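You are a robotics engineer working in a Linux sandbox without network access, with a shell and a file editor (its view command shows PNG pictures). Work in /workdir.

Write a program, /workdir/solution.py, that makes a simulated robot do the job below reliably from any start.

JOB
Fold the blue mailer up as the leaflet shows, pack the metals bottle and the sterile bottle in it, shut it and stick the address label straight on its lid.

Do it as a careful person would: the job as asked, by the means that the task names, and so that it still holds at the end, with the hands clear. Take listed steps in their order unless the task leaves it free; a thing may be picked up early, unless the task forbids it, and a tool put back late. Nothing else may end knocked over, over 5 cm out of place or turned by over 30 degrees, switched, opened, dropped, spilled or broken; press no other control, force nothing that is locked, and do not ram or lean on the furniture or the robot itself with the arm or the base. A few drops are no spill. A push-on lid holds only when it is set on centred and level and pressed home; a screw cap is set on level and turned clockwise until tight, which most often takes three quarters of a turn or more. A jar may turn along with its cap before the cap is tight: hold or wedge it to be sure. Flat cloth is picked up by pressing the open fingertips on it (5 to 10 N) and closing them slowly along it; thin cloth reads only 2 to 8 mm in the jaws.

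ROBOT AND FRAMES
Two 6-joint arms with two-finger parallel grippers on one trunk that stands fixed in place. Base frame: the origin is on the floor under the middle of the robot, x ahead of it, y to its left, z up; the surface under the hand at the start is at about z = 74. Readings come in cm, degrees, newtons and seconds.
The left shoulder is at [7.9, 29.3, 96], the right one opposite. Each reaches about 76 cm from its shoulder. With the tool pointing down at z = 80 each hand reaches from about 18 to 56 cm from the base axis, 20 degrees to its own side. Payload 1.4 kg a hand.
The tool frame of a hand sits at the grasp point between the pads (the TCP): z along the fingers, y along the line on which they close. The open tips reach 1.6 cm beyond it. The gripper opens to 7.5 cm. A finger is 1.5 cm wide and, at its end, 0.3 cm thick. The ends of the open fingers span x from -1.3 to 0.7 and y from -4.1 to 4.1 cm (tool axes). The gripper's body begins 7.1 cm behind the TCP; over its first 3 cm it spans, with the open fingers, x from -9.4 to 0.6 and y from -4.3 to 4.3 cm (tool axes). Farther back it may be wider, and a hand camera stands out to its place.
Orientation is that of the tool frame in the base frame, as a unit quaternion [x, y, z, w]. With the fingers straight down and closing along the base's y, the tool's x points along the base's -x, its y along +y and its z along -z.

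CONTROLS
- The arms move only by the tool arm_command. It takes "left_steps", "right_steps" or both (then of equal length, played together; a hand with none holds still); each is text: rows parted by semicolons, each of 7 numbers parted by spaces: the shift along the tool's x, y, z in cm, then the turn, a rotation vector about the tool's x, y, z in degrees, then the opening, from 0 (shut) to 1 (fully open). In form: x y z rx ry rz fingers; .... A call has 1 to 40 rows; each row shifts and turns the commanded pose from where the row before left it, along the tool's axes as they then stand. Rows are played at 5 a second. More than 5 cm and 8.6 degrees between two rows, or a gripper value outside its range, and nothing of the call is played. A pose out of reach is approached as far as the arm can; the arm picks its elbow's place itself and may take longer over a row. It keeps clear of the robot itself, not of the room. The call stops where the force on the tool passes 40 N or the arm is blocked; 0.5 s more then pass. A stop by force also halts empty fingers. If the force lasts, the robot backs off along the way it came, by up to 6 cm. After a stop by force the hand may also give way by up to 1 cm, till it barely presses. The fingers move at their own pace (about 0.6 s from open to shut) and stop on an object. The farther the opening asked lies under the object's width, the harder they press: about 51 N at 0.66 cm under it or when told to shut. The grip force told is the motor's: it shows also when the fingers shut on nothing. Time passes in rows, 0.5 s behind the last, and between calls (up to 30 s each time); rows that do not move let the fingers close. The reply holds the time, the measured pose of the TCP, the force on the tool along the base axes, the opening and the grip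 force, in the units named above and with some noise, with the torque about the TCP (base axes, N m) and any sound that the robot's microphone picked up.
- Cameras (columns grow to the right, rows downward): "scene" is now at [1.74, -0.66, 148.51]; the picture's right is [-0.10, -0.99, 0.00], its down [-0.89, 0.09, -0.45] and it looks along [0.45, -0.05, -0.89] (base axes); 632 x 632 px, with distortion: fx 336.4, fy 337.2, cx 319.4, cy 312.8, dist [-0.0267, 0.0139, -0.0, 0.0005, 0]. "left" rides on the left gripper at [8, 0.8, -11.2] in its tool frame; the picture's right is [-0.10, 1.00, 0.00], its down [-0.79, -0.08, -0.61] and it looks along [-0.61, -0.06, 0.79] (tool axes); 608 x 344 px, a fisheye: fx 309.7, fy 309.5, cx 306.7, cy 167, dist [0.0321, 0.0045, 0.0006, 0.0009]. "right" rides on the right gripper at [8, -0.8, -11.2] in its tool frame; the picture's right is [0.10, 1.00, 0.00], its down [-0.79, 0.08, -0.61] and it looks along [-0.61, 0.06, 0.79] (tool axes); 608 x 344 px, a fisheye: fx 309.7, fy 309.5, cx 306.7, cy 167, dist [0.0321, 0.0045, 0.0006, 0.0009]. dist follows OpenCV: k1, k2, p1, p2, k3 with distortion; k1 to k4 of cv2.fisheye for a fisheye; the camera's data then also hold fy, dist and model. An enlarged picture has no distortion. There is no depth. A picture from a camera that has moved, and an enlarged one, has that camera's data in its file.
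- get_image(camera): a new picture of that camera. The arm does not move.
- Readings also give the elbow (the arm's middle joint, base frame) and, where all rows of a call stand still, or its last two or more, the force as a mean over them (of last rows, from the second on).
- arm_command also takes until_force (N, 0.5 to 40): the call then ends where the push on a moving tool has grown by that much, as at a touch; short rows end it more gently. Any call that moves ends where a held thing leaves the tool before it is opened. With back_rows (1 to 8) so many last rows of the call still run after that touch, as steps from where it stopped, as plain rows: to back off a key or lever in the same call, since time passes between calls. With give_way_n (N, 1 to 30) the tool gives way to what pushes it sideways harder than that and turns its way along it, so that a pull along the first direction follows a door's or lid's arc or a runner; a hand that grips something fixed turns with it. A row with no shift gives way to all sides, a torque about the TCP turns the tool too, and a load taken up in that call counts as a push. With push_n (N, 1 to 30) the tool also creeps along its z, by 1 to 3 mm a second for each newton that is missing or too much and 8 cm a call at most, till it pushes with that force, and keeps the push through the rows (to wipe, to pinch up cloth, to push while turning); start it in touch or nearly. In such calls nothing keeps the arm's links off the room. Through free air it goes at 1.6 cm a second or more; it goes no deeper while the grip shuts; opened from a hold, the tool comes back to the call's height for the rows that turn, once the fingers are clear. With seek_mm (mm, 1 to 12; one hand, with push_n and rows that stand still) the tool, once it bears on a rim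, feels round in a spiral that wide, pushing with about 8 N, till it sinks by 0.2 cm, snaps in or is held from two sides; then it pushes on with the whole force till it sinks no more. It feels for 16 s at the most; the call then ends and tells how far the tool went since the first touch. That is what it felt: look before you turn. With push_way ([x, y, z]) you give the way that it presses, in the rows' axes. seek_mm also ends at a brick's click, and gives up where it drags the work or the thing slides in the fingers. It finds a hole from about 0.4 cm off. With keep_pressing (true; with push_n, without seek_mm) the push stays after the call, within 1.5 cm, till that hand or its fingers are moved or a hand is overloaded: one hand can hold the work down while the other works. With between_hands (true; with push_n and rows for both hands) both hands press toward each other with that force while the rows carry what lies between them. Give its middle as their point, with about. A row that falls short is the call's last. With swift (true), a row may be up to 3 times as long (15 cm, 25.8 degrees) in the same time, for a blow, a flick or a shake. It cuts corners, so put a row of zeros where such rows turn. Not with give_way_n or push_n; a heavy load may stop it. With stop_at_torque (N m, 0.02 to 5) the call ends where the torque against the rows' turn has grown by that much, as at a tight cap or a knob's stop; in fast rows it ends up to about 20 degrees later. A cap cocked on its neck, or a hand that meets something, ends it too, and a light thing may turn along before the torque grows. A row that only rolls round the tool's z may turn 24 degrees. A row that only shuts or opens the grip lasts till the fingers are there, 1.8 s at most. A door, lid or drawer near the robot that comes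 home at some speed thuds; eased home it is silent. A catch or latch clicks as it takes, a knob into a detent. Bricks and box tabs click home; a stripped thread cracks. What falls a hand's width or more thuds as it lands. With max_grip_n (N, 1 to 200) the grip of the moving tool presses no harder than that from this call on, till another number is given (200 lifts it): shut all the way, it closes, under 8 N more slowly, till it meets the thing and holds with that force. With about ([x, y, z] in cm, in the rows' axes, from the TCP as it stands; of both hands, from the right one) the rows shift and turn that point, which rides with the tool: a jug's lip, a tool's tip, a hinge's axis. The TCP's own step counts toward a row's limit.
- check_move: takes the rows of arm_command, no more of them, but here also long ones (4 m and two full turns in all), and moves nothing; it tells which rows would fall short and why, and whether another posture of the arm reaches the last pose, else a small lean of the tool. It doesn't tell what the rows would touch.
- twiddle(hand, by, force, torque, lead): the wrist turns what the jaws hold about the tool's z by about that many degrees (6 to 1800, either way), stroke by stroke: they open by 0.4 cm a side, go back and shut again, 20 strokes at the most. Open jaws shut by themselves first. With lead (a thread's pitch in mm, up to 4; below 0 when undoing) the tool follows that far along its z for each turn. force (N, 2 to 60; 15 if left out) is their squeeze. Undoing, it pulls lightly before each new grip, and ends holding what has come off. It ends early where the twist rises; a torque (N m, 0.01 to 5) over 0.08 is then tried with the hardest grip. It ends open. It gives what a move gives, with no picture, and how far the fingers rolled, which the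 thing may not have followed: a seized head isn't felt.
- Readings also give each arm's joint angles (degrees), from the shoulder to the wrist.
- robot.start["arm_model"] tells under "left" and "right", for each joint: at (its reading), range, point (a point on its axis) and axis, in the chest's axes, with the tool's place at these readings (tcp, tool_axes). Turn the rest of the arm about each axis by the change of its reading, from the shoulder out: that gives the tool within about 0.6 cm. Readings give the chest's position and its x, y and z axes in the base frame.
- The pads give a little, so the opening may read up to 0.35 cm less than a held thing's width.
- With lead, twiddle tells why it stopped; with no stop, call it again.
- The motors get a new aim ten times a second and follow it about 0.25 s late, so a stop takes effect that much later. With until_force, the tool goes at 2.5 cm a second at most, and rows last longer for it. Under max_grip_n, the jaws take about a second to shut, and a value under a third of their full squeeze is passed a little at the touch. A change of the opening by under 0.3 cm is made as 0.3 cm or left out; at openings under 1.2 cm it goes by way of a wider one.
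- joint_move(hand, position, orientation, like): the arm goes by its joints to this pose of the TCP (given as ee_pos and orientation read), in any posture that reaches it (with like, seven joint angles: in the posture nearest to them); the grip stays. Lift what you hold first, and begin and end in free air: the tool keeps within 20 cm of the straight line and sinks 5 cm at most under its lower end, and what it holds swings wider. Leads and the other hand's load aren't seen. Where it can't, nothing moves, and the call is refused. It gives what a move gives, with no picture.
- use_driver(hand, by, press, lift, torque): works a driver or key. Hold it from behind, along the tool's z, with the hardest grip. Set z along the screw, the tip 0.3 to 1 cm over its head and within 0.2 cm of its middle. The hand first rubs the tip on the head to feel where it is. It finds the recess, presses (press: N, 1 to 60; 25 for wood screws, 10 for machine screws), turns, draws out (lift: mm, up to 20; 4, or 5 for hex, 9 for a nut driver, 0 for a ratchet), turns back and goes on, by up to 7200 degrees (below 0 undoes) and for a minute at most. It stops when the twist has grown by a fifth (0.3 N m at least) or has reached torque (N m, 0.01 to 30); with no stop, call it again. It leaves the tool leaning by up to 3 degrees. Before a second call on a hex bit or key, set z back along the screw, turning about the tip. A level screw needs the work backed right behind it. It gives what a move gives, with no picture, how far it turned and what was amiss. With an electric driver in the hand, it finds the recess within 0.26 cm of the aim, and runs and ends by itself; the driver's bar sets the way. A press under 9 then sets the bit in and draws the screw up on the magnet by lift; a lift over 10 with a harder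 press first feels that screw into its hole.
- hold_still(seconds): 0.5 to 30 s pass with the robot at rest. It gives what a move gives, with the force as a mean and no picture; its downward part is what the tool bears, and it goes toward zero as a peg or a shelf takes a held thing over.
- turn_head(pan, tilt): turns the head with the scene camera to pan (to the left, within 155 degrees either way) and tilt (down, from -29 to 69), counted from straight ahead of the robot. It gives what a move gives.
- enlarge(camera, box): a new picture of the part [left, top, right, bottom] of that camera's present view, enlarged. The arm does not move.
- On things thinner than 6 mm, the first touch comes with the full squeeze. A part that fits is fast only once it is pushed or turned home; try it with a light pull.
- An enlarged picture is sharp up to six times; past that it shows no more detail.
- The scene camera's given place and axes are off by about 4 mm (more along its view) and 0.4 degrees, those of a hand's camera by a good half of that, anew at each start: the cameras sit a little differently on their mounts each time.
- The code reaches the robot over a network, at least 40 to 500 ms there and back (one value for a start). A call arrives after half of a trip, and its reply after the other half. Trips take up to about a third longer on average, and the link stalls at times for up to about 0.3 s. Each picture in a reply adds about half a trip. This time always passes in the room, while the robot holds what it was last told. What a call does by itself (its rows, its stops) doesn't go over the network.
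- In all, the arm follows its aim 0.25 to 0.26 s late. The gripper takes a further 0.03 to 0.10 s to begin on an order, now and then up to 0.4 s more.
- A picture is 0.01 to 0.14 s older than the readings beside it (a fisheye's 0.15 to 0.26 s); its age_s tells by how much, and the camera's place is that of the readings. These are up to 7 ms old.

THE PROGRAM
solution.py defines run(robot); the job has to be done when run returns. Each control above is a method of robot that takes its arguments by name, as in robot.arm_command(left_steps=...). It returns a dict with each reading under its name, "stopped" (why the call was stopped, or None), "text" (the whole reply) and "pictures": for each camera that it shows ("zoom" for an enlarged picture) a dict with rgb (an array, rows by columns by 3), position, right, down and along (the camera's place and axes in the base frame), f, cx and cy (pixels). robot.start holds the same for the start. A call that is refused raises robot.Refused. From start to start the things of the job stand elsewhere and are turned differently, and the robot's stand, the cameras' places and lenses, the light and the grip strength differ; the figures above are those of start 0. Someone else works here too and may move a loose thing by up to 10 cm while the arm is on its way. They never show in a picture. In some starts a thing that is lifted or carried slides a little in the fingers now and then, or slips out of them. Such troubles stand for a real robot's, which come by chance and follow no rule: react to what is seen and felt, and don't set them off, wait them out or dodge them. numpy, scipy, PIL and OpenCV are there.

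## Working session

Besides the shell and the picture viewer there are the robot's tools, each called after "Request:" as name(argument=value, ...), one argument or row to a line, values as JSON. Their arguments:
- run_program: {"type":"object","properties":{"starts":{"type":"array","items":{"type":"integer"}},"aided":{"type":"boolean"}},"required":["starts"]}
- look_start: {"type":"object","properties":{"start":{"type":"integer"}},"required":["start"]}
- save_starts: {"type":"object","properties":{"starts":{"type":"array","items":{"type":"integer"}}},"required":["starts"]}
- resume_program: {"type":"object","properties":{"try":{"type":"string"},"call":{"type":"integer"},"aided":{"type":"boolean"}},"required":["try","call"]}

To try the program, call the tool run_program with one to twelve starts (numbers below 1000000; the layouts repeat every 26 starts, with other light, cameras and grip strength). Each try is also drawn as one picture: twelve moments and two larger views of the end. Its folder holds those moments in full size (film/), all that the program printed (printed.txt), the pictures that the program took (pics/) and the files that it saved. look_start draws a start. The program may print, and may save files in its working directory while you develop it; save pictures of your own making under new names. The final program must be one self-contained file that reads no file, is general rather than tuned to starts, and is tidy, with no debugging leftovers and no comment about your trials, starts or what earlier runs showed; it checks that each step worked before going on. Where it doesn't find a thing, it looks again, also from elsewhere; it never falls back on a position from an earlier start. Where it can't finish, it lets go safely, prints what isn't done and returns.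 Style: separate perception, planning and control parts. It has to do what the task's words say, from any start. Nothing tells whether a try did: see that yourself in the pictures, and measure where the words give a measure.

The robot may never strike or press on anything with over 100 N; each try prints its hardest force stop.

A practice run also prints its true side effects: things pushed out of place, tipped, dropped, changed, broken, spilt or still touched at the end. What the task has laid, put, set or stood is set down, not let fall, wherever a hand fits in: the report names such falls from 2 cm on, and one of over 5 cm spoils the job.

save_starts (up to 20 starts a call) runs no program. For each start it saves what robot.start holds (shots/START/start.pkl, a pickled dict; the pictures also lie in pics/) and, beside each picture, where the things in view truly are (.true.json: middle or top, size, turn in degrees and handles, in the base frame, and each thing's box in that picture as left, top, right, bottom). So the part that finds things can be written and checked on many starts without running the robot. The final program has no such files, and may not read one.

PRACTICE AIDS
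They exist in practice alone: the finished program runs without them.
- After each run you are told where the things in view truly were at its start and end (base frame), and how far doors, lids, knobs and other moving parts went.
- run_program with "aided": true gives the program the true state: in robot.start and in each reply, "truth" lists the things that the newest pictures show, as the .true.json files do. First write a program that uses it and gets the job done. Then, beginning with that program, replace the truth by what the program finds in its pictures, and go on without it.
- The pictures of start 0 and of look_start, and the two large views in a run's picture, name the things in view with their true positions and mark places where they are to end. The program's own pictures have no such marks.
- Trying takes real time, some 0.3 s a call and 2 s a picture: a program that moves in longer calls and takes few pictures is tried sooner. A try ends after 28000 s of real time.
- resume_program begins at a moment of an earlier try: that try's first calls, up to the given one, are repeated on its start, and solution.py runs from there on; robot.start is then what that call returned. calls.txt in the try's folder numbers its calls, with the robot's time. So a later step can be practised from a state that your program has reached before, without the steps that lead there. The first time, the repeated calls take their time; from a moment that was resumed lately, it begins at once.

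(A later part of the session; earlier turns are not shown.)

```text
truly, at the start (base frame, cm): blue mailer middle [42.5, 2.5, 74.1], turned 126.0 degrees; metals bottle middle [55.7, 30.7, 75.7], turned -27.0 degrees; blue mailer inside top [42.2, 2.3, 74.2], turned 126.0 degrees; sterile bottle middle [55.0, 40.6, 75.7], turned 83.0 degrees; address label middle [49.3, -34.5, 81.5], turned -73.0 degrees; blue mailer lid middle [30.0, -6.6, 74.1], turned to -0.0 degrees (shut 90.0, open 0.0); blue mailer left lid wing middle [36.1, -15.3, 74.1], turned to 0.0 degrees (shut 90.0, open 0.0); blue mailer tuck flap middle [24.0, -10.9, 74.1], turned to -0.0 degrees (shut 90.0, open 0.0); blue mailer back wall middle [36.2, -2.1, 74.1], turned to -0.0 degrees (shut 90.0, open 0.0); blue mailer left back ear middle [43.2, -11.4, 74.1], turned to 0.0 degrees (shut 90.0, open 0.0); blue mailer right lid wing middle [23.6, 1.8, 74.1], turned to 0.0 degrees (shut 90.0, open 0.0); blue mailer right back ear middle [29.5, 7.4, 74.1], turned to 0.0 degrees (shut 90.0, open 0.0); blue mailer left outer wall middle [49.6, -7.3, 74.1], turned to -0.0 degrees (shut 90.0, open 0.0); blue mailer left wall top middle [51.2, -9.5, 74.1], turned to -0.0 degrees (shut 90.0, open 0.0); blue mailer left inner wall middle [52.8, -11.7, 74.1], turned to 0.0 degrees (shut 90.0, open 0.0); blue mailer right outer wall middle [35.4, 12.3, 74.1], turned to 0.0 degrees (shut 90.0, open 0.0)
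truly, at the end (base frame, cm): blue mailer middle [43.5, 5.7, 74.1], turned -88.0 degrees; metals bottle middle [44.5, 2.8, 75.9], turned -88.0 degrees; sterile bottle middle [44.2, 8.6, 75.9], turned 93.0 degrees; address label middle [44.1, 3.1, 79.0], turned -88.0 degrees; blue mailer left wall top middle [43.1, 15.1, 79.1], turned to 86.6 degrees (shut 90.0, open 0.0); blue mailer right wall top middle [43.9, -3.7, 79.1], turned to 94.4 degrees (shut 90.0, open 0.0); blue mailer right front ear middle [40.9, -3.8, 76.5], turned to 89.5 degrees (shut 90.0, open 0.0); blue mailer left front ear middle [40.1, 14.9, 76.5], turned to 89.5 degrees (shut 90.0, open 0.0); blue mailer left outer wall middle [43.1, 15.3, 76.6], turned to 89.5 degrees (shut 90.0, open 0.0); blue mailer right outer wall middle [43.9, -3.9, 76.6], turned to 89.5 degrees (shut 90.0, open 0.0); blue mailer left inner wall middle [43.1, 14.8, 76.7], turned to 92.5 degrees (shut 90.0, open 0.0); blue mailer right inner wall middle [43.9, -3.4, 76.6], turned to 84.8 degrees (shut 90.0, open 0.0); blue mailer right lid wing middle [43.8, -2.9, 77.1], turned to 95.0 degrees (shut 90.0, open 0.0); blue mailer left lid wing middle [43.0, 14.0, 77.1], turned to 103.2 degrees (shut 90.0, open 0.0); blue mailer right back ear middle [46.9, -3.5, 76.4], turned to 89.5 degrees (shut 90.0, open 0.0); label feeder middle [53.5, -33.3, 77.7], turned -73.0 degrees
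truly, parts that move: blue mailer lid turns from 90 (shut) to 0 (open) degrees: -0 at the start, -11.1 to 91.4 on the way, 91.1 at the end; blue mailer left lid wing turns from 90 (shut) to 0 (open) degrees: 0 at the start, 0 to 172 on the way, 103.2 at the end; blue mailer tuck flap turns from 90 (shut) to 0 (open) degrees: -0 at the start, -1.4 to 115.1 on the way, 88.4 at the end; blue mailer back wall turns from 90 (shut) to 0 (open) degrees: -0 at the start, -0.3 to 155.6 on the way, 91.1 at the end; blue mailer left back ear turns from 90 (shut) to 0 (open) degrees: 0 at the start, -34.6 to 144.3 on the way, 89.5 at the end; blue mailer right lid wing turns from 90 (shut) to 0 (open) degrees: 0 at the start, -1.1 to 172 on the way, 95 at the end; blue mailer right back ear turns from 90 (shut) to 0 (open) degrees: 0 at the start, -35.7 to 145.1 on the way, 89.5 at the end; blue mailer left outer wall turns from 90 (shut) to 0 (open) degrees: -0 at the start, -0.1 to 90.6 on the way, 89.5 at the end
THROUGH #675

start 258: the program ran to its end; ended at 1587 s after 683 calls; force stops 0; side effects: none; picture: runs/147_start258/film.png
truly, at the start (base frame, cm): blue mailer middle [50.1, 5.5, 74.1], turned -130.0 degrees; metals bottle middle [49.1, 29.3, 75.7], turned 84.0 degrees; blue mailer inside top [50.4, 5.2, 74.2], turned -130.0 degrees; sterile bottle middle [57.2, 40.4, 75.7], turned -76.0 degrees; address label middle [63.7, -25.1, 81.5], turned -96.0 degrees; blue mailer right inner wall middle [38.8, -7.8, 74.1], turned to 0.0 degrees (shut 90.0, open 0.0); blue mailer right front ear middle [36.8, 1.6, 74.1], turned to -0.0 degrees (shut 90.0, open 0.0); blue mailer right wall top middle [40.5, -5.8, 74.1], turned to 0.0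 degrees (shut 90.0, open 0.0); blue mailer right outer wall middle [42.3, -3.7, 74.1], turned to 0.0 degrees (shut 90.0, open 0.0); blue mailer right back ear middle [48.4, -8.3, 74.1], turned to 0.0 degrees (shut 90.0, open 0.0); blue mailer front wall middle [44.2, 10.5, 74.1], turned to 0.0 degrees (shut 90.0, open 0.0); blue mailer right lid wing middle [55.2, -12.7, 74.1], turned to 0.0 degrees (shut 90.0, open 0.0); blue mailer back wall middle [56.1, 0.4, 74.1], turned to -0.0 degrees (shut 90.0, open 0.0); blue mailer lid middle [61.9, -4.6, 74.1], turned to -0.0 degrees (shut 90.0, open 0.0); blue mailer left front ear middle [51.8, 19.3, 74.1], turned to -0.0 degrees (shut 90.0, open 0.0); blue mailer left outer wall middle [58.0, 14.7, 74.1], turned to 0.0 degrees (shut 90.0, open 0.0)
truly, at the end (base frame, cm): blue mailer middle [43.4, 6.2, 74.1], turned -96.0 degrees; metals bottle middle [43.8, 8.9, 75.9], turned 86.0 degrees; address label middle [43.3, 4.0, 79.0], turned -96.0 degrees; blue mailer right wall top middle [42.4, -3.1, 79.1], turned to 84.1 degrees (shut 90.0, open 0.0); blue mailer left wall top middle [44.3, 15.5, 79.1], turned to 93.8 degrees (shut 90.0, open 0.0); blue mailer left front ear middle [41.3, 15.8, 76.5], turned to 89.5 degrees (shut 90.0, open 0.0); blue mailer right front ear middle [39.4, -2.8, 76.5], turned to 89.5 degrees (shut 90.0, open 0.0); blue mailer right outer wall middle [42.4, -3.4, 76.6], turned to 89.5 degrees (shut 90.0, open 0.0); blue mailer right inner wall middle [42.5, -2.8, 76.7], turned to 95.0 degrees (shut 90.0, open 0.0); blue mailer left outer wall middle [44.3, 15.8, 76.6], turned to 89.5 degrees (shut 90.0, open 0.0); blue mailer right lid wing middle [42.4, -2.1, 77.1], turned to 103.1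 degrees (shut 90.0, open 0.0); blue mailer left lid wing middle [44.1, 14.8, 77.1], turned to 92.6 degrees (shut 90.0, open 0.0); blue mailer left inner wall middle [44.2, 15.2, 76.6], turned to 85.4 degrees (shut 90.0, open 0.0); blue mailer front wall middle [38.1, 6.7, 76.6], turned to 89.4 degrees (shut 90.0, open 0.0); blue mailer tuck flap middle [38.3, 6.7, 76.5], turned to 88.1 degrees (shut 90.0, open 0.0); blue mailer lid middle [43.4, 6.2, 78.9], turned to 91.3 degrees (shut 90.0, open 0.0)
truly, parts that move: blue mailer right inner wall turns from 90 (shut) to 0 (open) degrees: 0 at the start, 0 to 126 on the way, 95 at the end; blue mailer right front ear turns from 90 (shut) to 0 (open) degrees: -0 at the start, -2.6 to 155.9 on the way, 89.5 at the end; blue mailer right wall top turns from 90 (shut) to 0 (open) degrees: 0 at the start, 0 to 87.5 on the way, 84.1 at the end; blue mailer right outer wall turns from 90 (shut) to 0 (open) degrees: 0 at the start, 0 to 90.6 on the way, 89.5 at the end; blue mailer right back ear turns from 90 (shut) to 0 (open) degrees: 0 at the start, -31.7 to 147.6 on the way, 89.5 at the end; blue mailer front wall turns from 90 (shut) to 0 (open) degrees: 0 at the start, 0 to 138.7 on the way, 89.4 at the end; blue mailer right lid wing turns from 90 (shut) to 0 (open) degrees: 0 at the start, 0 to 172 on the way, 103.1 at the end; blue mailer back wall turns from 90 (shut) to 0 (open) degrees: -0 at the start, -0.3 to 155 on the way, 90.9 at the end
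THROUGH #683

start 259: the program ran to its end; ended at 1396 s after 704 calls; force stops 0; side effects: none; picture: runs/147_start259/film.png
truly, at the start (base frame, cm): blue mailer middle [42.2, 1.9, 74.1], turned -36.0 degrees; metals bottle middle [38.3, 40.2, 75.7], turned -14.0 degrees; blue mailer inside top [42.4, 2.2, 74.2], turned -36.0 degrees; sterile bottle middle [50.0, 31.6, 75.7], turned 79.0 degrees; address label middle [46.5, -23.9, 81.5], turned -123.0 degrees; blue mailer left back ear middle [37.2, 14.9, 74.1], turned to 0.0 degrees (shut 90.0, open 0.0); blue mailer left lid wing middle [42.8, 20.8, 74.1], turned to 0.0 degrees (shut 90.0, open 0.0); blue mailer left inner wall middle [28.0, 12.1, 74.1], turned to 0.0 degrees (shut 90.0, open 0.0); blue mailer left wall top middle [30.2, 10.6, 74.1], turned to 0.0 degrees (shut 90.0, open 0.0); blue mailer left outer wall middle [32.4, 9.0, 74.1], turned to -0.0 degrees (shut 90.0, open 0.0); label feeder middle [50.1, -26.3, 77.7], turned -123.0 degrees; blue mailer back wall middle [46.8, 8.2, 74.1], turned to -0.0 degrees (shut 90.0, open 0.0); blue mailer lid middle [51.3, 14.4, 74.1], turned to -0.0 degrees (shut 90.0, open 0.0); blue mailer left front ear middle [28.3, 2.5, 74.1], turned to -0.0 degrees (shut 90.0, open 0.0); blue mailer tuck flap middle [55.6, 20.4, 74.1], turned to -0.0 degrees (shut 90.0, open 0.0); blue mailer front wall middle [37.6, -4.4, 74.1], turned to 0.0 degrees (shut 90.0, open 0.0)
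truly, at the end (base frame, cm): blue mailer middle [41.6, 7.2, 74.1], turned -93.0 degrees; metals bottle middle [42.2, 10.3, 75.9], turned -91.0 degrees; blue mailer inside top [42.0, 7.2, 74.2], turned -93.0 degrees; sterile bottle middle [42.1, 4.4, 75.9], turned 89.0 degrees; address label middle [41.7, 5.2, 79.0], turned -93.0 degrees; blue mailer right wall top middle [41.1, -2.2, 79.1], turned to 94.3 degrees (shut 90.0, open 0.0); blue mailer left wall top middle [42.0, 16.6, 79.1], turned to 85.8 degrees (shut 90.0, open 0.0); blue mailer right front ear middle [38.1, -2.0, 76.5], turned to 89.5 degrees (shut 90.0, open 0.0); label feeder middle [50.1, -26.3, 77.7], turned -123.0 degrees; blue mailer left front ear middle [39.0, 16.7, 76.5], turned to 89.5 degrees (shut 90.0, open 0.0); blue mailer right outer wall middle [41.1, -2.4, 76.6], turned to 89.5 degrees (shut 90.0, open 0.0); blue mailer right inner wall middle [41.1, -1.9, 76.6], turned to 84.8 degrees (shut 90.0, open 0.0); blue mailer right lid wing middle [41.0, -1.4, 77.1], turned to 95.1 degrees (shut 90.0, open 0.0); blue mailer left outer wall middle [42.0, 16.8, 76.6], turned to 89.5 degrees (shut 90.0, open 0.0); blue mailer left inner wall middle [42.0, 16.3, 76.7], turned to 93.3 degrees (shut 90.0, open 0.0); blue mailer left lid wing middle [41.8, 15.7, 77.1], turned to 97.1 degrees (shut 90.0, open 0.0)
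truly, parts that move: blue mailer left back ear turns from 90 (shut) to 0 (open) degrees: 0 at the start, -35.5 to 137.9 on the way, 89.5 at the end; blue mailer left lid wing turns from 90 (shut) to 0 (open) degrees: 0 at the start, 0 to 172 on the way, 97.1 at the end; blue mailer left inner wall turns from 90 (shut) to 0 (open) degrees: 0 at the start, 0 to 125.6 on the way, 93.3 at the end; blue mailer left wall top turns from 90 (shut) to 0 (open) degrees: 0 at the start, -1.1 to 88 on the way, 85.8 at the end; blue mailer left outer wall turns from 90 (shut) to 0 (open) degrees: -0 at the start, -6.3 to 90.6 on the way, 89.5 at the end; blue mailer back wall turns from 90 (shut) to 0 (open) degrees: -0 at the start, -0.8 to 155.5 on the way, 91.3 at the end; blue mailer lid turns from 90 (shut) to 0 (open) degrees: -0 at the start, -10.4 to 91 on the way, 91 at the end; blue mailer left front ear turns from 90 (shut) to 0 (open) degrees: -0 at the start, -51.6 to 147.5 on the way, 89.5 at the end
THROUGH #704

start 260: the program ran to its end; ended at 1530 s after 758 calls; force stops 0; side effects: none; picture: runs/147_start260/film.png
truly, at the start (base frame, cm): blue mailer middle [49.7, -5.7, 74.1], turned 129.0 degrees; metals bottle middle [36.6, 24.2, 75.7], turned 110.0 degrees; blue mailer inside top [49.4, -6.0, 74.2], turned 129.0 degrees; sterile bottle middle [46.5, 24.4, 75.7], turned -51.0 degrees; address label middle [41.4, -35.8, 81.5], turned -98.0 degrees; blue mailer right lid wing middle [30.8, -7.4, 74.1], turned to 0.0 degrees (shut 90.0, open 0.0); blue mailer lid middle [37.6, -15.5, 74.1], turned to -0.0 degrees (shut 90.0, open 0.0); blue mailer tuck flap middle [31.9, -20.1, 74.1], turned to -0.0 degrees (shut 90.0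, open 0.0); blue mailer right inner wall middle [38.6, 7.9, 74.1], turned to 0.0 degrees (shut 90.0, open 0.0); blue mailer right back ear middle [36.4, -1.5, 74.1], turned to 0.0 degrees (shut 90.0, open 0.0); blue mailer right wall top middle [40.3, 5.8, 74.1], turned to 0.0 degrees (shut 90.0, open 0.0); blue mailer back wall middle [43.6, -10.7, 74.1], turned to -0.0 degrees (shut 90.0, open 0.0); blue mailer right outer wall middle [42.1, 3.7, 74.1], turned to 0.0 degrees (shut 90.0, open 0.0); blue mailer right front ear middle [48.3, 8.1, 74.1], turned to -0.0 degrees (shut 90.0, open 0.0); blue mailer left lid wing middle [44.1, -23.8, 74.1], turned to 0.0 degrees (shut 90.0, open 0.0); blue mailer left back ear middle [51.0, -19.6, 74.1], turned to 0.0 degrees (shut 90.0, open 0.0)
truly, at the end (base frame, cm): blue mailer middle [41.2, 10.1, 74.1], turned -89.0 degrees; sterile bottle middle [41.3, 13.1, 75.9], turned -88.0 degrees; address label middle [41.3, 8.2, 79.1], turned -89.0 degrees; blue mailer left wall top middle [41.0, 19.5, 79.1], turned to 95.9 degrees (shut 90.0, open 0.0); blue mailer right wall top middle [41.4, 0.8, 79.1], turned to 85.2 degrees (shut 90.0, open 0.0); blue mailer left front ear middle [38.0, 19.4, 76.5], turned to 89.5 degrees (shut 90.0, open 0.0); blue mailer right front ear middle [38.4, 0.7, 76.5], turned to 89.5 degrees (shut 90.0, open 0.0); blue mailer left outer wall middle [41.0, 19.7, 76.6], turned to 89.5 degrees (shut 90.0, open 0.0); blue mailer right outer wall middle [41.4, 0.5, 76.6], turned to 89.5 degrees (shut 90.0, open 0.0); blue mailer left lid wing middle [41.0, 18.8, 77.1], turned to 92.0 degrees (shut 90.0, open 0.0); blue mailer left inner wall middle [41.1, 19.2, 76.6], turned to 83.3 degrees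 (shut 90.0, open 0.0); blue mailer right inner wall middle [41.4, 1.1, 76.7], turned to 94.0 degrees (shut 90.0, open 0.0); blue mailer right lid wing middle [41.3, 1.8, 77.1], turned to 101.2 degrees (shut 90.0, open 0.0); label feeder middle [45.7, -36.3, 77.7], turned -98.0 degrees; blue mailer lid middle [41.3, 10.1, 78.9], turned to 91.4 degrees (shut 90.0, open 0.0); blue mailer front wall middle [35.9, 10.0, 76.6], turned to 89.4 degrees (shut 90.0, open 0.0)
truly, parts that move: blue mailer right lid wing turns from 90 (shut) to 0 (open) degrees: 0 at the start, 0 to 172 on the way, 101.2 at the end; blue mailer lid turns from 90 (shut) to 0 (open) degrees: -0 at the start, -8.5 to 91.5 on the way, 91.4 at the end; blue mailer tuck flap turns from 90 (shut) to 0 (open) degrees: -0 at the start, -1.3 to 115.7 on the way, 88.1 at the end; blue mailer right inner wall turns from 90 (shut) to 0 (open) degrees: 0 at the start, -0.1 to 119.2 on the way, 94 at the end; blue mailer right back ear turns from 90 (shut) to 0 (open) degrees: 0 at the start, -50 to 148.8 on the way, 89.5 at the end; blue mailer right wall top turns from 90 (shut) to 0 (open) degrees: 0 at the start, -0.1 to 87.2 on the way, 85.2 at the end; blue mailer back wall turns from 90 (shut) to 0 (open) degrees: -0 at the start, -0.3 to 158.6 on the way, 90.9 at the end; blue mailer right outer wall turns from 90 (shut) to 0 (open) degrees: 0 at the start, 0 to 91.4 on the way, 89.5 at the end
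THROUGH #758

start 261: the program ran to its end; ended at 1402 s after 721 calls; force stops 0; side effects: kit mailer on the floor; picture: runs/147_start261/film.png
truly, at the start (base frame, cm): blue mailer middle [45.6, -7.4, 74.1], turned -111.0 degrees; metals bottle middle [53.3, 21.8, 75.7], turned -35.0 degrees; blue mailer inside top [46.0, -7.6, 74.2], turned -111.0 degrees; sterile bottle middle [62.7, 16.3, 75.7], turned -4.0 degrees; address label middle [58.2, -35.3, 81.5], turned -103.0 degrees; blue mailer right front ear middle [34.2, -15.5, 74.1], turned to -0.0 degrees (shut 90.0, open 0.0); blue mailer front wall middle [38.4, -4.6, 74.1], turned to 0.0 degrees (shut 90.0, open 0.0); blue mailer right outer wall middle [41.2, -18.7, 74.1], turned to 0.0 degrees (shut 90.0, open 0.0); blue mailer right wall top middle [40.2, -21.2, 74.1], turned to 0.0 degrees (shut 90.0, open 0.0); blue mailer right inner wall middle [39.2, -23.7, 74.1], turned to 0.0 degrees (shut 90.0, open 0.0); blue mailer right back ear middle [48.5, -21.0, 74.1], turned to 0.0 degrees (shut 90.0, open 0.0); blue mailer back wall middle [52.9, -10.3, 74.1], turned to -0.0 degrees (shut 90.0, open 0.0); blue mailer left front ear middle [42.7, 6.2, 74.1], turned to -0.0 degrees (shut 90.0, open 0.0); blue mailer left outer wall middle [50.0, 3.8, 74.1], turned to -0.0 degrees (shut 90.0, open 0.0); blue mailer right lid wing middle [56.3, -23.0, 74.1], turned to 0.0 degrees (shut 90.0, open 0.0); blue mailer left wall top middle [51.0, 6.4, 74.1], turned to 0.0 degrees (shut 90.0, open 0.0)
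truly, at the end (base frame, cm): sterile bottle middle [36.8, 7.4, 1.9], turned 4.0 degrees; address label middle [58.2, -35.3, 81.5], turned -103.0 degrees; label feeder middle [62.4, -36.3, 77.7], turned -103.0 degrees
truly, parts that move: blue mailer right front ear turns from 90 (shut) to 0 (open) degrees: -0 at the start, -37.2 to 148 on the way, 89.5 at the end; blue mailer front wall turns from 90 (shut) to 0 (open) degrees: 0 at the start, 0 to 151.9 on the way, 90.6 at the end; blue mailer right outer wall turns from 90 (shut) to 0 (open) degrees: 0 at the start, 0 to 90.6 on the way, 89.5 at the end; blue mailer right wall top turns from 90 (shut) to 0 (open) degrees: 0 at the start, -0.1 to 88.5 on the way, 86.1 at the end; blue mailer right inner wall turns from 90 (shut) to 0 (open) degrees: 0 at the start, 0 to 126.1 on the way, 93.1 at the end; blue mailer right back ear turns from 90 (shut) to 0 (open) degrees: 0 at the start, -39.4 to 144.3 on the way, 89.5 at the end; blue mailer back wall turns from 90 (shut) to 0 (open) degrees: -0 at the start, -0.3 to 156.9 on the way, 91.5 at the end; blue mailer left front ear turns from 90 (shut) to 0 (open) degrees: -0 at the start, -37.2 to 152.4 on the way, 89.5 at the end
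GAVE UP 8 shutting the lid #721 the mailer does not look as it should

start 262: the program ran to its end; ended at 1330 s after 612 calls; force stops 1, the hardest at 40 N; side effects: none; picture: runs/147_start262/film.png
truly, at the start (base frame, cm): blue mailer middle [39.0, -13.9, 74.1], turned -94.0 degrees; metals bottle middle [41.4, 19.5, 75.7], turned -75.0 degrees; blue mailer inside top [39.4, -13.9, 74.2], turned -94.0 degrees; sterile bottle middle [54.9, 20.7, 75.7], turned -139.0 degrees; address label middle [55.4, -36.9, 81.5], turned -125.0 degrees; blue mailer front wall middle [31.3, -13.3, 74.1], turned to 0.0 degrees (shut 90.0, open 0.0); blue mailer right front ear middle [30.6, -25.0, 74.1], turned to -0.0 degrees (shut 90.0, open 0.0); blue mailer right outer wall middle [38.2, -26.0, 74.1], turned to 0.0 degrees (shut 90.0, open 0.0); blue mailer left inner wall middle [40.3, 3.6, 74.1], turned to 0.0 degrees (shut 90.0, open 0.0); blue mailer left front ear middle [32.3, -1.8, 74.1], turned to -0.0 degrees (shut 90.0, open 0.0); blue mailer left wall top middle [40.1, 0.9, 74.1], turned to 0.0 degrees (shut 90.0, open 0.0); blue mailer right wall top middle [38.0, -28.7, 74.1], turned to 0.0 degrees (shut 90.0, open 0.0); blue mailer left outer wall middle [39.9, -1.8, 74.1], turned to 0.0 degrees (shut 90.0, open 0.0); blue mailer back wall middle [46.8, -14.5, 74.1], turned to -0.0 degrees (shut 90.0, open 0.0); blue mailer right back ear middle [45.8, -26.1, 74.1], turned to 0.0 degrees (shut 90.0, open 0.0); blue mailer right inner wall middle [37.8, -31.4, 74.1], turned to 0.0 degrees (shut 90.0, open 0.0)
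truly, at the end (base frame, cm): blue mailer middle [40.2, 6.5, 74.1], turned -90.0 degrees; metals bottle middle [40.1, 3.8, 75.9], turned -89.0 degrees; sterile bottle middle [38.8, 9.7, 75.9], turned -91.0 degrees; address label middle [40.8, 4.1, 79.0], turned -90.0 degrees; blue mailer right wall top middle [40.2, -2.8, 79.1], turned to 85.1 degrees (shut 90.0, open 0.0); blue mailer left wall top middle [40.1, 15.9, 79.1], turned to 91.3 degrees (shut 90.0, open 0.0); blue mailer right front ear middle [37.2, -2.8, 76.5], turned to 89.5 degrees (shut 90.0, open 0.0); blue mailer left front ear middle [37.1, 15.9, 76.5], turned to 89.5 degrees (shut 90.0, open 0.0); blue mailer right outer wall middle [40.2, -3.1, 76.6], turned to 89.5 degrees (shut 90.0, open 0.0); blue mailer left outer wall middle [40.1, 16.1, 76.6], turned to 89.5 degrees (shut 90.0, open 0.0); blue mailer right inner wall middle [40.2, -2.5, 76.7], turned to 94.1 degrees (shut 90.0, open 0.0); blue mailer left inner wall middle [40.1, 15.6, 76.6], turned to 87.8 degrees (shut 90.0, open 0.0); blue mailer left lid wing middle [40.0, 15.2, 77.1], turned to 92.9 degrees (shut 90.0, open 0.0); blue mailer right lid wing middle [40.2, -1.8, 77.1], turned to 102.9 degrees (shut 90.0, open 0.0); blue mailer lid middle [40.2, 6.5, 78.9], turned to 91.4 degrees (shut 90.0, open 0.0); blue mailer front wall middle [34.8, 6.5, 76.6], turned to 89.3 degrees (shut 90.0, open 0.0)
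truly, parts that move: blue mailer front wall turns from 90 (shut) to 0 (open) degrees: 0 at the start, 0 to 144.8 on the way, 89.3 at the end; blue mailer right front ear turns from 90 (shut) to 0 (open) degrees: -0 at the start, -14.8 to 156.8 on the way, 89.5 at the end; blue mailer right outer wall turns from 90 (shut) to 0 (open) degrees: 0 at the start, -0.1 to 90.6 on the way, 89.5 at the end; blue mailer left inner wall turns from 90 (shut) to 0 (open) degrees: 0 at the start, -0.5 to 102.3 on the way, 87.8 at the end; blue mailer left front ear turns from 90 (shut) to 0 (open) degrees: -0 at the start, -14.7 to 142.9 on the way, 89.5 at the end; blue mailer left wall top turns from 90 (shut) to 0 (open) degrees: 0 at the start, -1.1 to 101.1 on the way, 91.3 at the end; blue mailer right wall top turns from 90 (shut) to 0 (open) degrees: 0 at the start, 0 to 88.3 on the way, 85.1 at the end; blue mailer left outer wall turns from 90 (shut) to 0 (open) degrees: 0 at the start, -4.7 to 90.6 on the way, 89.5 at the end
THROUGH #612

start 263: the program ran to its end; ended at 1755 s after 788 calls; force stops 1, the hardest at 40 N; side effects: none; picture: runs/147_start263/film.png
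truly, at the start (base frame, cm): blue mailer middle [46.2, -5.0, 74.1], turned 95.0 degrees; metals bottle middle [33.2, 21.1, 75.7], turned -41.0 degrees; blue mailer inside top [45.8, -5.0, 74.2], turned 95.0 degrees; sterile bottle middle [43.4, 32.2, 75.7], turned 148.0 degrees; address label middle [32.9, -32.7, 81.5], turned -109.0 degrees; blue mailer right inner wall middle [44.7, 12.5, 74.1], turned to 0.0 degrees (shut 90.0, open 0.0); blue mailer right back ear middle [37.6, 6.0, 74.1], turned to 0.0 degrees (shut 90.0, open 0.0); blue mailer right wall top middle [45.0, 9.8, 74.1], turned to 0.0 degrees (shut 90.0, open 0.0); blue mailer right outer wall middle [45.2, 7.1, 74.1], turned to 0.0 degrees (shut 90.0, open 0.0); blue mailer right lid wing middle [29.7, 4.2, 74.1], turned to 0.0 degrees (shut 90.0, open 0.0); blue mailer tuck flap middle [23.5, -6.9, 74.1], turned to -0.0 degrees (shut 90.0, open 0.0); blue mailer lid middle [30.8, -6.3, 74.1], turned to -0.0 degrees (shut 90.0, open 0.0); blue mailer left lid wing middle [31.5, -16.9, 74.1], turned to 0.0 degrees (shut 90.0, open 0.0); blue mailer right front ear middle [52.9, 7.3, 74.1], turned to -0.0 degrees (shut 90.0, open 0.0); blue mailer back wall middle [38.5, -5.6, 74.1], turned to -0.0 degrees (shut 90.0, open 0.0); blue mailer left back ear middle [39.6, -17.2, 74.1], turned to 0.0 degrees (shut 90.0, open 0.0)
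truly, at the end (base frame, cm): blue mailer middle [42.7, -3.1, 74.1], turned -91.0 degrees; address label middle [42.3, -4.8, 79.0], turned -90.0 degrees; label feeder middle [37.0, -34.1, 77.7], turned -109.0 degrees; blue mailer left wall top middle [42.9, 6.3, 79.1], turned to 96.1 degrees (shut 90.0, open 0.0); blue mailer left front ear middle [39.8, 6.3, 76.5], turned to 89.5 degrees (shut 90.0, open 0.0); blue mailer left outer wall middle [42.9, 6.5, 76.6], turned to 89.5 degrees (shut 90.0, open 0.0); blue mailer left inner wall middle [42.9, 6.0, 76.6], turned to 83.2 degrees (shut 90.0, open 0.0); blue mailer left lid wing middle [42.7, 5.2, 77.1], turned to 103.0 degrees (shut 90.0, open 0.0); blue mailer right wall top middle [42.6, -12.5, 79.1], turned to 86.6 degrees (shut 90.0, open 0.0); blue mailer right front ear middle [39.6, -12.4, 76.5], turned to 89.5 degrees (shut 90.0, open 0.0); blue mailer right outer wall middle [42.6, -12.7, 76.6], turned to 89.5 degrees (shut 90.0, open 0.0); blue mailer right inner wall middle [42.6, -12.2, 76.7], turned to 92.5 degrees (shut 90.0, open 0.0); blue mailer right lid wing middle [42.5, -11.8, 77.1], turned to 92.2 degrees (shut 90.0, open 0.0); blue mailer front wall middle [37.4, -3.0, 76.6], turned to 89.2 degrees (shut 90.0, open 0.0); blue mailer tuck flap middle [37.6, -3.1, 76.5], turned to 88.3 degrees (shut 90.0, open 0.0); blue mailer lid middle [42.8, -3.1, 78.9], turned to 91.2 degrees (shut 90.0, open 0.0)
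truly, parts that move: blue mailer right inner wall turns from 90 (shut) to 0 (open) degrees: 0 at the start, -0.1 to 125.2 on the way, 92.5 at the end; blue mailer right back ear turns from 90 (shut) to 0 (open) degrees: 0 at the start, -28.5 to 143.3 on the way, 89.5 at the end; blue mailer right wall top turns from 90 (shut) to 0 (open) degrees: 0 at the start, -0.1 to 88.7 on the way, 86.6 at the end; blue mailer right outer wall turns from 90 (shut) to 0 (open) degrees: 0 at the start, -1.3 to 91.2 on the way, 89.5 at the end; blue mailer right lid wing turns from 90 (shut) to 0 (open) degrees: 0 at the start, -2.4 to 172 on the way, 92.2 at the end; blue mailer tuck flap turns from 90 (shut) to 0 (open) degrees: -0 at the start, -1.3 to 115.8 on the way, 88.3 at the end; blue mailer lid turns from 90 (shut) to 0 (open) degrees: -0 at the start, -5 to 91.3 on the way, 91.2 at the end; blue mailer left lid wing turns from 90 (shut) to 0 (open) degrees: 0 at the start, -1.9 to 172 on the way, 103 at the end
THROUGH #788

start 264: the program ran to its end; ended at 1321 s after 666 calls; force stops 0; side effects: none; picture: runs/147_start264/film.png
truly, at the start (base frame, cm): blue mailer middle [49.1, -1.5, 74.1], turned -63.0 degrees; metals bottle middle [40.4, 31.6, 75.7], turned -50.0 degrees; blue mailer inside top [49.5, -1.3, 74.2], turned -63.0 degrees; sterile bottle middle [60.6, 31.9, 75.7], turned -68.0 degrees; address label middle [36.5, -35.7, 81.5], turned -75.0 degrees; blue mailer front wall middle [42.2, -5.0, 74.1], turned to 0.0 degrees (shut 90.0, open 0.0); blue mailer left front ear middle [37.0, 5.4, 74.1], turned to -0.0 degrees (shut 90.0, open 0.0); blue mailer right front ear middle [47.6, -15.3, 74.1], turned to -0.0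 degrees (shut 90.0, open 0.0); blue mailer left outer wall middle [43.6, 9.3, 74.1], turned to 0.0 degrees (shut 90.0, open 0.0); blue mailer left wall top middle [42.3, 11.7, 74.1], turned to -0.0 degrees (shut 90.0, open 0.0); label feeder middle [40.6, -34.6, 77.7], turned -75.0 degrees; blue mailer left inner wall middle [41.1, 14.1, 74.1], turned to 0.0 degrees (shut 90.0, open 0.0); blue mailer right outer wall middle [54.6, -12.2, 74.1], turned to -0.0 degrees (shut 90.0, open 0.0); blue mailer right wall top middle [55.9, -14.6, 74.1], turned to 0.0 degrees (shut 90.0, open 0.0); blue mailer back wall middle [56.1, 2.1, 74.1], turned to 0.0 degrees (shut 90.0, open 0.0); blue mailer right inner wall middle [57.1, -17.0, 74.1], turned to 0.0 degrees (shut 90.0, open 0.0)
truly, at the end (base frame, cm): blue mailer middle [40.0, 10.3, 74.1], turned -84.0 degrees; sterile bottle middle [40.9, 13.3, 75.9], turned -85.0 degrees; address label middle [40.2, 8.3, 79.0], turned -84.0 degrees; blue mailer left wall top middle [39.0, 19.7, 79.1], turned to 87.4 degrees (shut 90.0, open 0.0); blue mailer right wall top middle [40.9, 1.0, 79.1], turned to 86.5 degrees (shut 90.0, open 0.0); blue mailer right front ear middle [37.9, 0.7, 76.5], turned to 89.5 degrees (shut 90.0, open 0.0); blue mailer left front ear middle [36.0, 19.3, 76.5], turned to 89.5 degrees (shut 90.0, open 0.0); blue mailer left outer wall middle [39.0, 19.9, 76.6], turned to 89.5 degrees (shut 90.0, open 0.0); blue mailer left inner wall middle [39.0, 19.4, 76.7], turned to 91.7 degrees (shut 90.0, open 0.0); blue mailer right outer wall middle [41.0, 0.8, 76.6], turned to 89.5 degrees (shut 90.0, open 0.0); blue mailer left lid wing middle [39.0, 18.6, 77.1], turned to 103.1 degrees (shut 90.0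, open 0.0); blue mailer right lid wing middle [40.8, 1.7, 77.1], turned to 91.4 degrees (shut 90.0, open 0.0); blue mailer right inner wall middle [40.9, 1.3, 76.7], turned to 92.7 degrees (shut 90.0, open 0.0); label feeder middle [40.6, -34.6, 77.7], turned -75.0 degrees; blue mailer front wall middle [34.7, 9.8, 76.6], turned to 89.2 degrees (shut 90.0, open 0.0); blue mailer tuck flap middle [34.9, 9.8, 76.5], turned to 88.4 degrees (shut 90.0, open 0.0)
truly, parts that move: blue mailer front wall turns from 90 (shut) to 0 (open) degrees: 0 at the start, 0 to 162.5 on the way, 89.2 at the end; blue mailer left front ear turns from 90 (shut) to 0 (open) degrees: -0 at the start, -72 to 154.2 on the way, 89.5 at the end; blue mailer right front ear turns from 90 (shut) to 0 (open) degrees: -0 at the start, -72 to 156.8 on the way, 89.5 at the end; blue mailer left outer wall turns from 90 (shut) to 0 (open) degrees: 0 at the start, -3.8 to 90.6 on the way, 89.5 at the end; blue mailer left wall top turns from 90 (shut) to 0 (open) degrees: -0 at the start, -1.2 to 89.5 on the way, 87.4 at the end; blue mailer left inner wall turns from 90 (shut) to 0 (open) degrees: 0 at the start, 0 to 124 on the way, 91.7 at the end; blue mailer right outer wall turns from 90 (shut) to 0 (open) degrees: -0 at the start, -0.5 to 91.2 on the way, 89.5 at the end; blue mailer right wall top turns from 90 (shut) to 0 (open) degrees: 0 at the start, 0 to 102.4 on the way, 86.5 at the end
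THROUGH #666

start 265: the program ran to its end; ended at 1393 s after 682 calls; force stops 0; side effects: none; picture: runs/147_start265/film.png
truly, at the start (base frame, cm): blue mailer middle [44.2, -9.9, 74.1], turned 21.0 degrees; metals bottle middle [63.3, 6.9, 75.7], turned 6.0 degrees; blue mailer inside top [44.1, -9.5, 74.2], turned 21.0 degrees; sterile bottle middle [50.4, 18.4, 75.7], turned 141.0 degrees; address label middle [41.7, -38.7, 81.5], turned -121.0 degrees; blue mailer left front ear middle [36.2, -21.2, 74.1], turned to -0.0 degrees (shut 90.0, open 0.0); blue mailer left wall top middle [30.4, -15.3, 74.1], turned to 0.0 degrees (shut 90.0, open 0.0); blue mailer left outer wall middle [32.9, -14.3, 74.1], turned to -0.0 degrees (shut 90.0, open 0.0); blue mailer left inner wall middle [27.9, -16.3, 74.1], turned to 0.0 degrees (shut 90.0, open 0.0); label feeder middle [45.3, -40.9, 77.7], turned -121.0 degrees; blue mailer front wall middle [47.0, -17.1, 74.1], turned to 0.0 degrees (shut 90.0, open 0.0); blue mailer left back ear middle [30.6, -7.0, 74.1], turned to 0.0 degrees (shut 90.0, open 0.0); blue mailer back wall middle [41.4, -2.6, 74.1], turned to -0.0 degrees (shut 90.0, open 0.0); blue mailer right front ear middle [57.8, -12.8, 74.1], turned to -0.0 degrees (shut 90.0, open 0.0); blue mailer left lid wing middle [28.6, 0.9, 74.1], turned to 0.0 degrees (shut 90.0, open 0.0); blue mailer right outer wall middle [55.5, -5.5, 74.1], turned to 0.0 degrees (shut 90.0, open 0.0)
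truly, at the end (base frame, cm): blue mailer middle [41.1, 6.6, 74.1], turned -91.0 degrees; sterile bottle middle [41.5, 9.4, 75.9], turned 89.0 degrees; address label middle [41.0, 4.7, 79.0], turned -92.0 degrees; blue mailer right wall top middle [40.8, -2.7, 79.1], turned to 85.6 degrees (shut 90.0, open 0.0); blue mailer left wall top middle [41.3, 16.0, 79.1], turned to 88.7 degrees (shut 90.0, open 0.0); blue mailer right front ear middle [37.8, -2.7, 76.5], turned to 89.5 degrees (shut 90.0, open 0.0); blue mailer left front ear middle [38.2, 16.1, 76.5], turned to 89.5 degrees (shut 90.0, open 0.0); blue mailer right outer wall middle [40.8, -3.0, 76.6], turned to 89.5 degrees (shut 90.0, open 0.0); blue mailer left outer wall middle [41.3, 16.2, 76.6], turned to 89.5 degrees (shut 90.0, open 0.0); blue mailer right inner wall middle [40.8, -2.5, 76.7], turned to 93.6 degrees (shut 90.0, open 0.0); blue mailer right lid wing middle [40.7, -1.7, 77.1], turned to 101.6 degrees (shut 90.0, open 0.0); blue mailer left lid wing middle [41.1, 15.3, 77.1], turned to 91.5 degrees (shut 90.0, open 0.0); blue mailer left inner wall middle [41.3, 15.7, 76.7], turned to 90.5 degrees (shut 90.0, open 0.0); label feeder middle [45.3, -40.9, 77.7], turned -122.0 degrees; blue mailer lid middle [41.1, 6.6, 78.9], turned to 91.1 degrees (shut 90.0, open 0.0); blue mailer front wall middle [35.7, 6.8, 76.6], turned to 89.3 degrees (shut 90.0, open 0.0)
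truly, parts that move: blue mailer left front ear turns from 90 (shut) to 0 (open) degrees: -0 at the start, -40.5 to 147.8 on the way, 89.5 at the end; blue mailer left wall top turns from 90 (shut) to 0 (open) degrees: 0 at the start, -1.2 to 103.3 on the way, 88.7 at the end; blue mailer left outer wall turns from 90 (shut) to 0 (open) degrees: -0 at the start, -4.6 to 90.5 on the way, 89.5 at the end; blue mailer left inner wall turns from 90 (shut) to 0 (open) degrees: 0 at the start, 0 to 106.2 on the way, 90.5 at the end; blue mailer front wall turns from 90 (shut) to 0 (open) degrees: 0 at the start, -0.2 to 152.6 on the way, 89.3 at the end; blue mailer left back ear turns from 90 (shut) to 0 (open) degrees: 0 at the start, -30.8 to 135.7 on the way, 89.5 at the end; blue mailer back wall turns from 90 (shut) to 0 (open) degrees: -0 at the start, -0.3 to 154.5 on the way, 91.2 at the end; blue mailer right front ear turns from 90 (shut) to 0 (open) degrees: -0 at the start, -40.5 to 156 on the way, 89.5 at the end
THROUGH #682
```

```bash
cd /workdir && awk '/^== 8/{f=1} f' runs/147_start261/log.txt | grep -v "^       aim" | sed -E 's/ (back|front|L[A-Z]+|R[A-Z]+)=-?[0-9]+\??//g' | cut -c1-190 | head -70; for f in runs/147_start*/log.txt; do echo -n "$(echo $f | cut -c15-17): $(awk '/^== 8/{f=1} /^== 9/{f=0} f' $f | grep -c 'was blocked') blocked, $(grep -c '^ shut#\|!shut' $f) shuts; "; done
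```

```text
== 8 shutting the lid
   650  | [-0.8 -0.1] 0 tuck=38
 side#652 lid=-1(3) tuck=38(27)
   653  L[-0.   7.2 22.3]2.9/0 <32 F[-3. -6. -3.] | [-0.8 -0.1] 0 tuck=38
   655  L[-0.1  6.9 17.4]2.9/0 <30 F[-2. -3. -0.] | [-0.8 -0.1] 0 tuck=38
   656  L[-0.4  1.4 15.2]2.9/0 <29 F[1. 6. 3.] | [-0.7 -1.8] 0 lid=20 tuck=39
   657  L[-0.1 -1.5 13.9]2.9/0 <29 F[1. 4. 2.] | [-0.4 -2.3] 0 lid=35 tuck=39
   658  L[ 0.  -3.8 11. ]2.9/1 <30 F[1. 3. 1.] | [-0.3 -2. ] 0 lid=57 tuck=38
   659  L[ 0.2 -3.9  9.8]2.9/0 <30 F[1. 4. 1.] | [-0.3 -1.9] 0 lid=64 tuck=38
   660  L[ 0.2  0.8 21.2]2.9/0 <31 F[-1. -6. -2.] | [-0.3 -2.1] 0 lid=33 tuck=38
   661  | [-0.3 -2.1] 0 lid=33 tuck=38
   662  | [-0.3 -2.1] 0 lid=33 tuck=38
 look#663 (40.9 4.8 -95)d[-0.  -0.8]-1 ov0.96 lid=33(102)
   664  | [-0.8 -0.1] 1 lid=33 tuck=38
 side#666 lid=33(33) tuck=38(27)
   667  L[-12.8   0.1   7.5]0.0/42 <25 F[ 0. -4.  0.] | [-0.8 -0.1] 1 lid=33 tuck=38
   668  L[-12.7   0.4   7.6]0.0/41 <26 F[-1. -3.  1.] R[13.  -0.2  7.2]0.0/42 <25 F[1. 0. 2.] | [-0.8 -0.1] 1 lid=33 tuck=38
   670  L[-11.9   0.4   2.7]0.0/42 <25 F[-1.  0.  2.] R[11.9  0.1  2.5]0.0/42 <25 F[1. 1. 2.] | [-0.8 -0.1] 1 lid=33? tuck=38?
   671  L[-9.3  3.2  2.6]0.0/42 <25 F[-6. -5.  2.] R[10.5  3.   2.2]0.0/42 <25 F[ 6. -3.  1.] | [-0.1  3. ] 1 lid=33? tuck=38?
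   672  L[-12.8  -0.1   2.3]0.0/41 <25 F[ 1.  3. -1.] R[12.6 -0.1  2.3]0.0/42 <25 F[-3.  3. -2.] | [-0.7 -0.1] 1 lid=33? tuck=38?
 shift#666-672 -> [ 44.   4. -95.]
   673  R[12.6 -0.1  2.3]0.0/42 <25 F[-1.  3. -2.] | [-0.7 -0.1] 1 lid=32 tuck=38
   674  | [-0.7 -0.1] 1 lid=32 tuck=38
 look#675 (44.0 3.8 -94)d[ 0.  -0.9]-0 ov0.97(102)
   676  R[10.3  9.1  5.3]5.0/0 <60 F[ 0. -6.  2.] | [-0.9 -0.1] 0 lid=32 tuck=38
   678  R[2.1 6.1 3.2]5.0/0 <60 F[-1.  6. -3.] | [-0.9 -0.3] 0 lid=32 tuck=38
   679  R[2.1 6.1 3. ]4.9/0 <61 F[-0.  0. 14.] | [-1.  -0.5] 0 lid=32 tuck=38?
   680  R[1.9 6.2 3.3]4.8/0 <61 F[-0.  3. 14.] | [-1.  -0.5] 0 lid=32 tuck=38?
   681  R[2.  6.3 3.3]4.9/0 <61 F[ 0. -2. 15.] | [-1.  -0.5] 0 lid=32 tuck=38?
   682  L[ 4.3 -0.8 20.9]2.5/0 <31 F[-2. -0. -1.] R[2.  6.3 3.3]4.9/0 <61 F[ 2. -2. 16.] | [-1.  -0.5] 0 lid=32 tuck=38
   683  L[ 4.5 -0.7 17.4]2.5/0 <31 F[1. 0. 2.] R[2.  6.3 3.3]4.9/0 <61 F[ 0. -2. 15.] | [-1.  -0.5] 0 lid=32 tuck=38
   684  L[ 4.3 -1.5 14.9]3.1/0 <31 F[0. 1. 2.] R[2.  6.3 3.3]4.9/0 <61 F[ 1. -1. 15.] | [-0.9 -0.4] 0 lid=35 tuck=39
   685  L[ 4.2 -3.7 11. ]4.1/0 <30 F[2. 3. 0.] R[2.  6.3 3.3]4.9/0 <61 F[ 2. -2. 15.] | [-0.9 -0.4] 0 lid=59 tuck=41
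   686  L[ 4.1 -0.6 10.6]5.3/0 <31 F[-0. -1.  4.] R[2.  6.3 3.3]4.9/0 <61 F[ 1. -1. 15.] | [-1.  -0.4] 0 lid=62 tuck=38
   687  L[ 4.3 -0.7 10.3]5.3/0 <31 F[-0. -1.  1.] R[2.  6.3 3.3]4.9/0 <61 F[ 0. -1. 16.] | [-1.  -0.4] 0 lid=62 tuck=38
   688  L[ 4.2 -1.1 10. ]5.3/0 <31 F[ 0. -0.  2.] R[2.  6.3 3.3]4.9/0 <61 F[ 0. -0. 14.] | [-1.1 -0.6] -1 lid=64 tuck=38
   689  L[ 4.3 -2.8  9.7]4.4/0 <30 F[-1. -4.  0.] R[2.  6.3 3.3]4.9/0 <61 F[ 0. -1. 15.] | [-0.5 -2.2] -6 lid=62 tuck=38
   690  L[ 4.3 -2.8  9.7]4.4/0 <30 F[-2. -4.  2.] R[2.  6.3 3.3]4.9/0 <61 F[ 1. -2. 15.] | [-0.5 -2.3] -6 lid=62 tuck=38
   691  L[ 4.3 -2.3  9.8]4.4/0 <30 F[-2. -4.  1.] R[2.  6.3 3.3]4.9/0 <61 F[ 1. -2. 14.] | [-0.5 -2.3] -6 lid=60 tuck=38
   692  L[ 4.8 -1.4  9.6]3.5/0 <31 F[-2. -3.  1.] R[2.  6.3 3.3]4.9/0 <61 F[ 0. -2. 15.] | [-0.5 -2.3] -6 lid=56 tuck=38
   693  L[ 3.8 -3.1  7.6]3.5/0 <29 F[2. 5. 1.] R[2.  6.3 3.3]4.9/0 <61 F[ 1. -2. 16.] | [-1.2 -3.2] -7 lid=76 tuck=38
   694  L[ 4.  -2.7  7.8]3.5/0 <30 F[ 2.  3. -0.] R[2.  6.3 3.3]4.9/0 <61 F[ 2. -2. 15.] | [-1.2 -3.2] -7 lid=75 tuck=38
   695  L[ 4.2 -2.2  8.1]3.5/0 <31 F[2. 4. 0.] R[2.  6.3 3.3]4.9/0 <61 F[ 0. -1. 16.] | [-1.2 -3.2] -7 lid=71 tuck=38
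   696  L[ 4.6 -1.6  7.9]3.5/0 <33 F[ 2.  4. -0.] R[2.  6.3 3.3]4.9/0 <61 F[-0. -2. 14.] | [-1.2 -3.2] -7 lid=74 tuck=38
   697  L[ 4.6 -1.6  7.9]3.5/0 <33 F[ 2.  5. -0.] R[2.  6.3 3.3]4.9/0 <61 F[ 1. -2. 16.] | [-1.2 -3.2] -7 lid=74 tuck=38
   698  L[ 4.6 -1.7  7.8]3.5/0 <33 F[ 2.  4. -0.] R[2.  6.3 3.3]4.9/0 <61 F[ 2. -1. 15.] | [-1.2 -3.2] -7 lid=74 tuck=38
   699  L[ 4.5 -2.3  6.8]3.5/0 <35 F[-0.  0.  6.] R[2.  6.3 3.3]4.9/0 <61 F[ 2. -2. 15.] | [-1.  -3.4] -8 lid=87 tuck=36
   700  L[ 4.2 -3.1  6.7]3.8/0 <31 F[-2. -4.  2.] R[2.  6.3 3.3]4.9/0 <61 F[ 1. -1. 16.] | [-1.4 -4.5] -12 lid=84 tuck=36
   701  L[ 3.9 -4.6  6. ]5.5/0 <29 F[-1. -4.  2.] R[2.  6.3 3.3]4.9/0 <61 F[ 1. -1. 15.] | [-1.6 -6.4] -20 lid=87 tuck=36
   702  L[ 4.  -6.5  5.6]7.5/0 <30 F[0. 1. 5.] R[2.  6.3 3.3]4.9/0 <61 F[ 0. -2. 14.] | [-1.5 -7.2] -21 lid=87 tuck=35
   703  L[ 3.6 -8.1  4.3]7.5/0 <29 F[-2. -7.  6.] R[2.  6.3 3.3]4.9/0 <61 F[ 1. -2. 15.] | [-2.  -8.3] -19 lid=87 tuck=35
   704  L[ 3.7 -8.   4.4]7.5/0 <29 F[-0. -4.  4.] R[1.9 6.3 3.3]4.9/0 <61 F[ 1. -2. 16.] | [-2.  -8.3] -19 lid=87 tuck=35
  SOUND 705 heard: thud, thud, thud
   705  L[ 4.  -8.3  7.3]7.5/0 <30 F[-1.  1. -2.] R[2.  6.3 3.3]4.9/0 <60 F[ 1. -1. 16.] | [-4.2 -8.7] -32 lid=87? tuck=35?
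   706  L[ 3.5 -8.  18.2]7.5/0 <29 F[-0.  0. -3.] R[2.  6.3 3.3]4.9/0 <60 F[ 1. -2. 15.] | [-4.2 -8.7] -32 lid=87? tuck=35?
   707  L[ 3.5 -8.  18.3]7.5/0 <29 F[ 1. -0. -2.] R[9.8 9.2 6.2]5.0/0 <60 F[-0. -7.  1.] | [-4.2 -8.7] -32 lid=87? tuck=35?
 shut#675-707 left
   708  R[9.8 9.2 6.2]5.0/0 <60 F[ 0. -6.  1.] | [-4.2 -8.7] -32 lid=87? tuck=35?
   709  | [-4.2 -8.7] -32 lid=87? tuck=35?
 look#710 (25.6 5.9 -163)d[-10.1  -2.7]-37 ov0.17 lid=87?
   711  L[ -9.2 -32.7  23.8]7.5/0 <-1 F[ 3.  1. -3.] R[ 1.2 29.  16.8]5.0/0 <15 F[-0.  1.  2.] | [-10.5   0.4] 37 lid=87? tuck=35?
   712  L[ -9.1 -32.8  23.9]7.5/0 <-0 F[ 2.  1. -2.] | [-10.5   0.4] 37 lid=87? tuck=35?
 look#714 (28.6 3.8 179)d[-7.1 -4.8]-55 ov0.16 lid=87?
   715  L[ -4.  -26.1  17.1]7.5/0 <-11 F[-1. -0.  1.] R[ 2.9 43.7 24. ]7.5/0 <0 F[ 3. -1. -2.] | [-7. -5.] 55 lid=87? tuck=35?
   716  L[ -4.  -26.   17.1]7.5/0 <-11 F[-1. -1.  2.] R[-4.7 26.  17. ]7.5/0 <9 F[-1.  1.  1.] | [-7. -5.] 55 lid=87? tuck=35?
 look#717 (28.6 3.8 179)d[-7.1 -4.8]-55 ov0.16 lid=87?
   718  L[  4.2 -36.1  24.1]7.5/0 <-0 F[ 3.  2. -2.] R[-4.7 26.  17. ]7.5/0 <10 F[-0.  1.  3.] | [-7.  -4.9] 55 lid=87? tuck=35?
   719  L[  4.2 -36.1  24.1]7.5/0 <-0 F[ 2.  2. -2.] R[ 3.1 43.9 24. ]7.5/0 <0 F[ 2. -1. -2.] | [-7.  -4.9] 55 lid=87? tuck=35?
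 look#721 (28.6 3.7 179)d[-7.1 -4.9]-55 ov0.15 lid=87?
GAVE UP the mailer does not look as it should
247: 1 blocked, 1 shuts; 255: 0 blocked, 1 shuts; 256: 0 blocked, 1 shuts; 257: 0 blocked, 1 shuts; 258: 0 blocked, 1 shuts; 259: 0 blocked, 1 shuts; 260: 0 blocked, 1 shuts; 261: 0 blocked, 1 shuts; 262: 0 blocked, 1 shuts; 263: 0 blocked, 1 shuts; 264: 0 blocked, 1 shuts; 265: 0 blocked, 1 shuts; 
```

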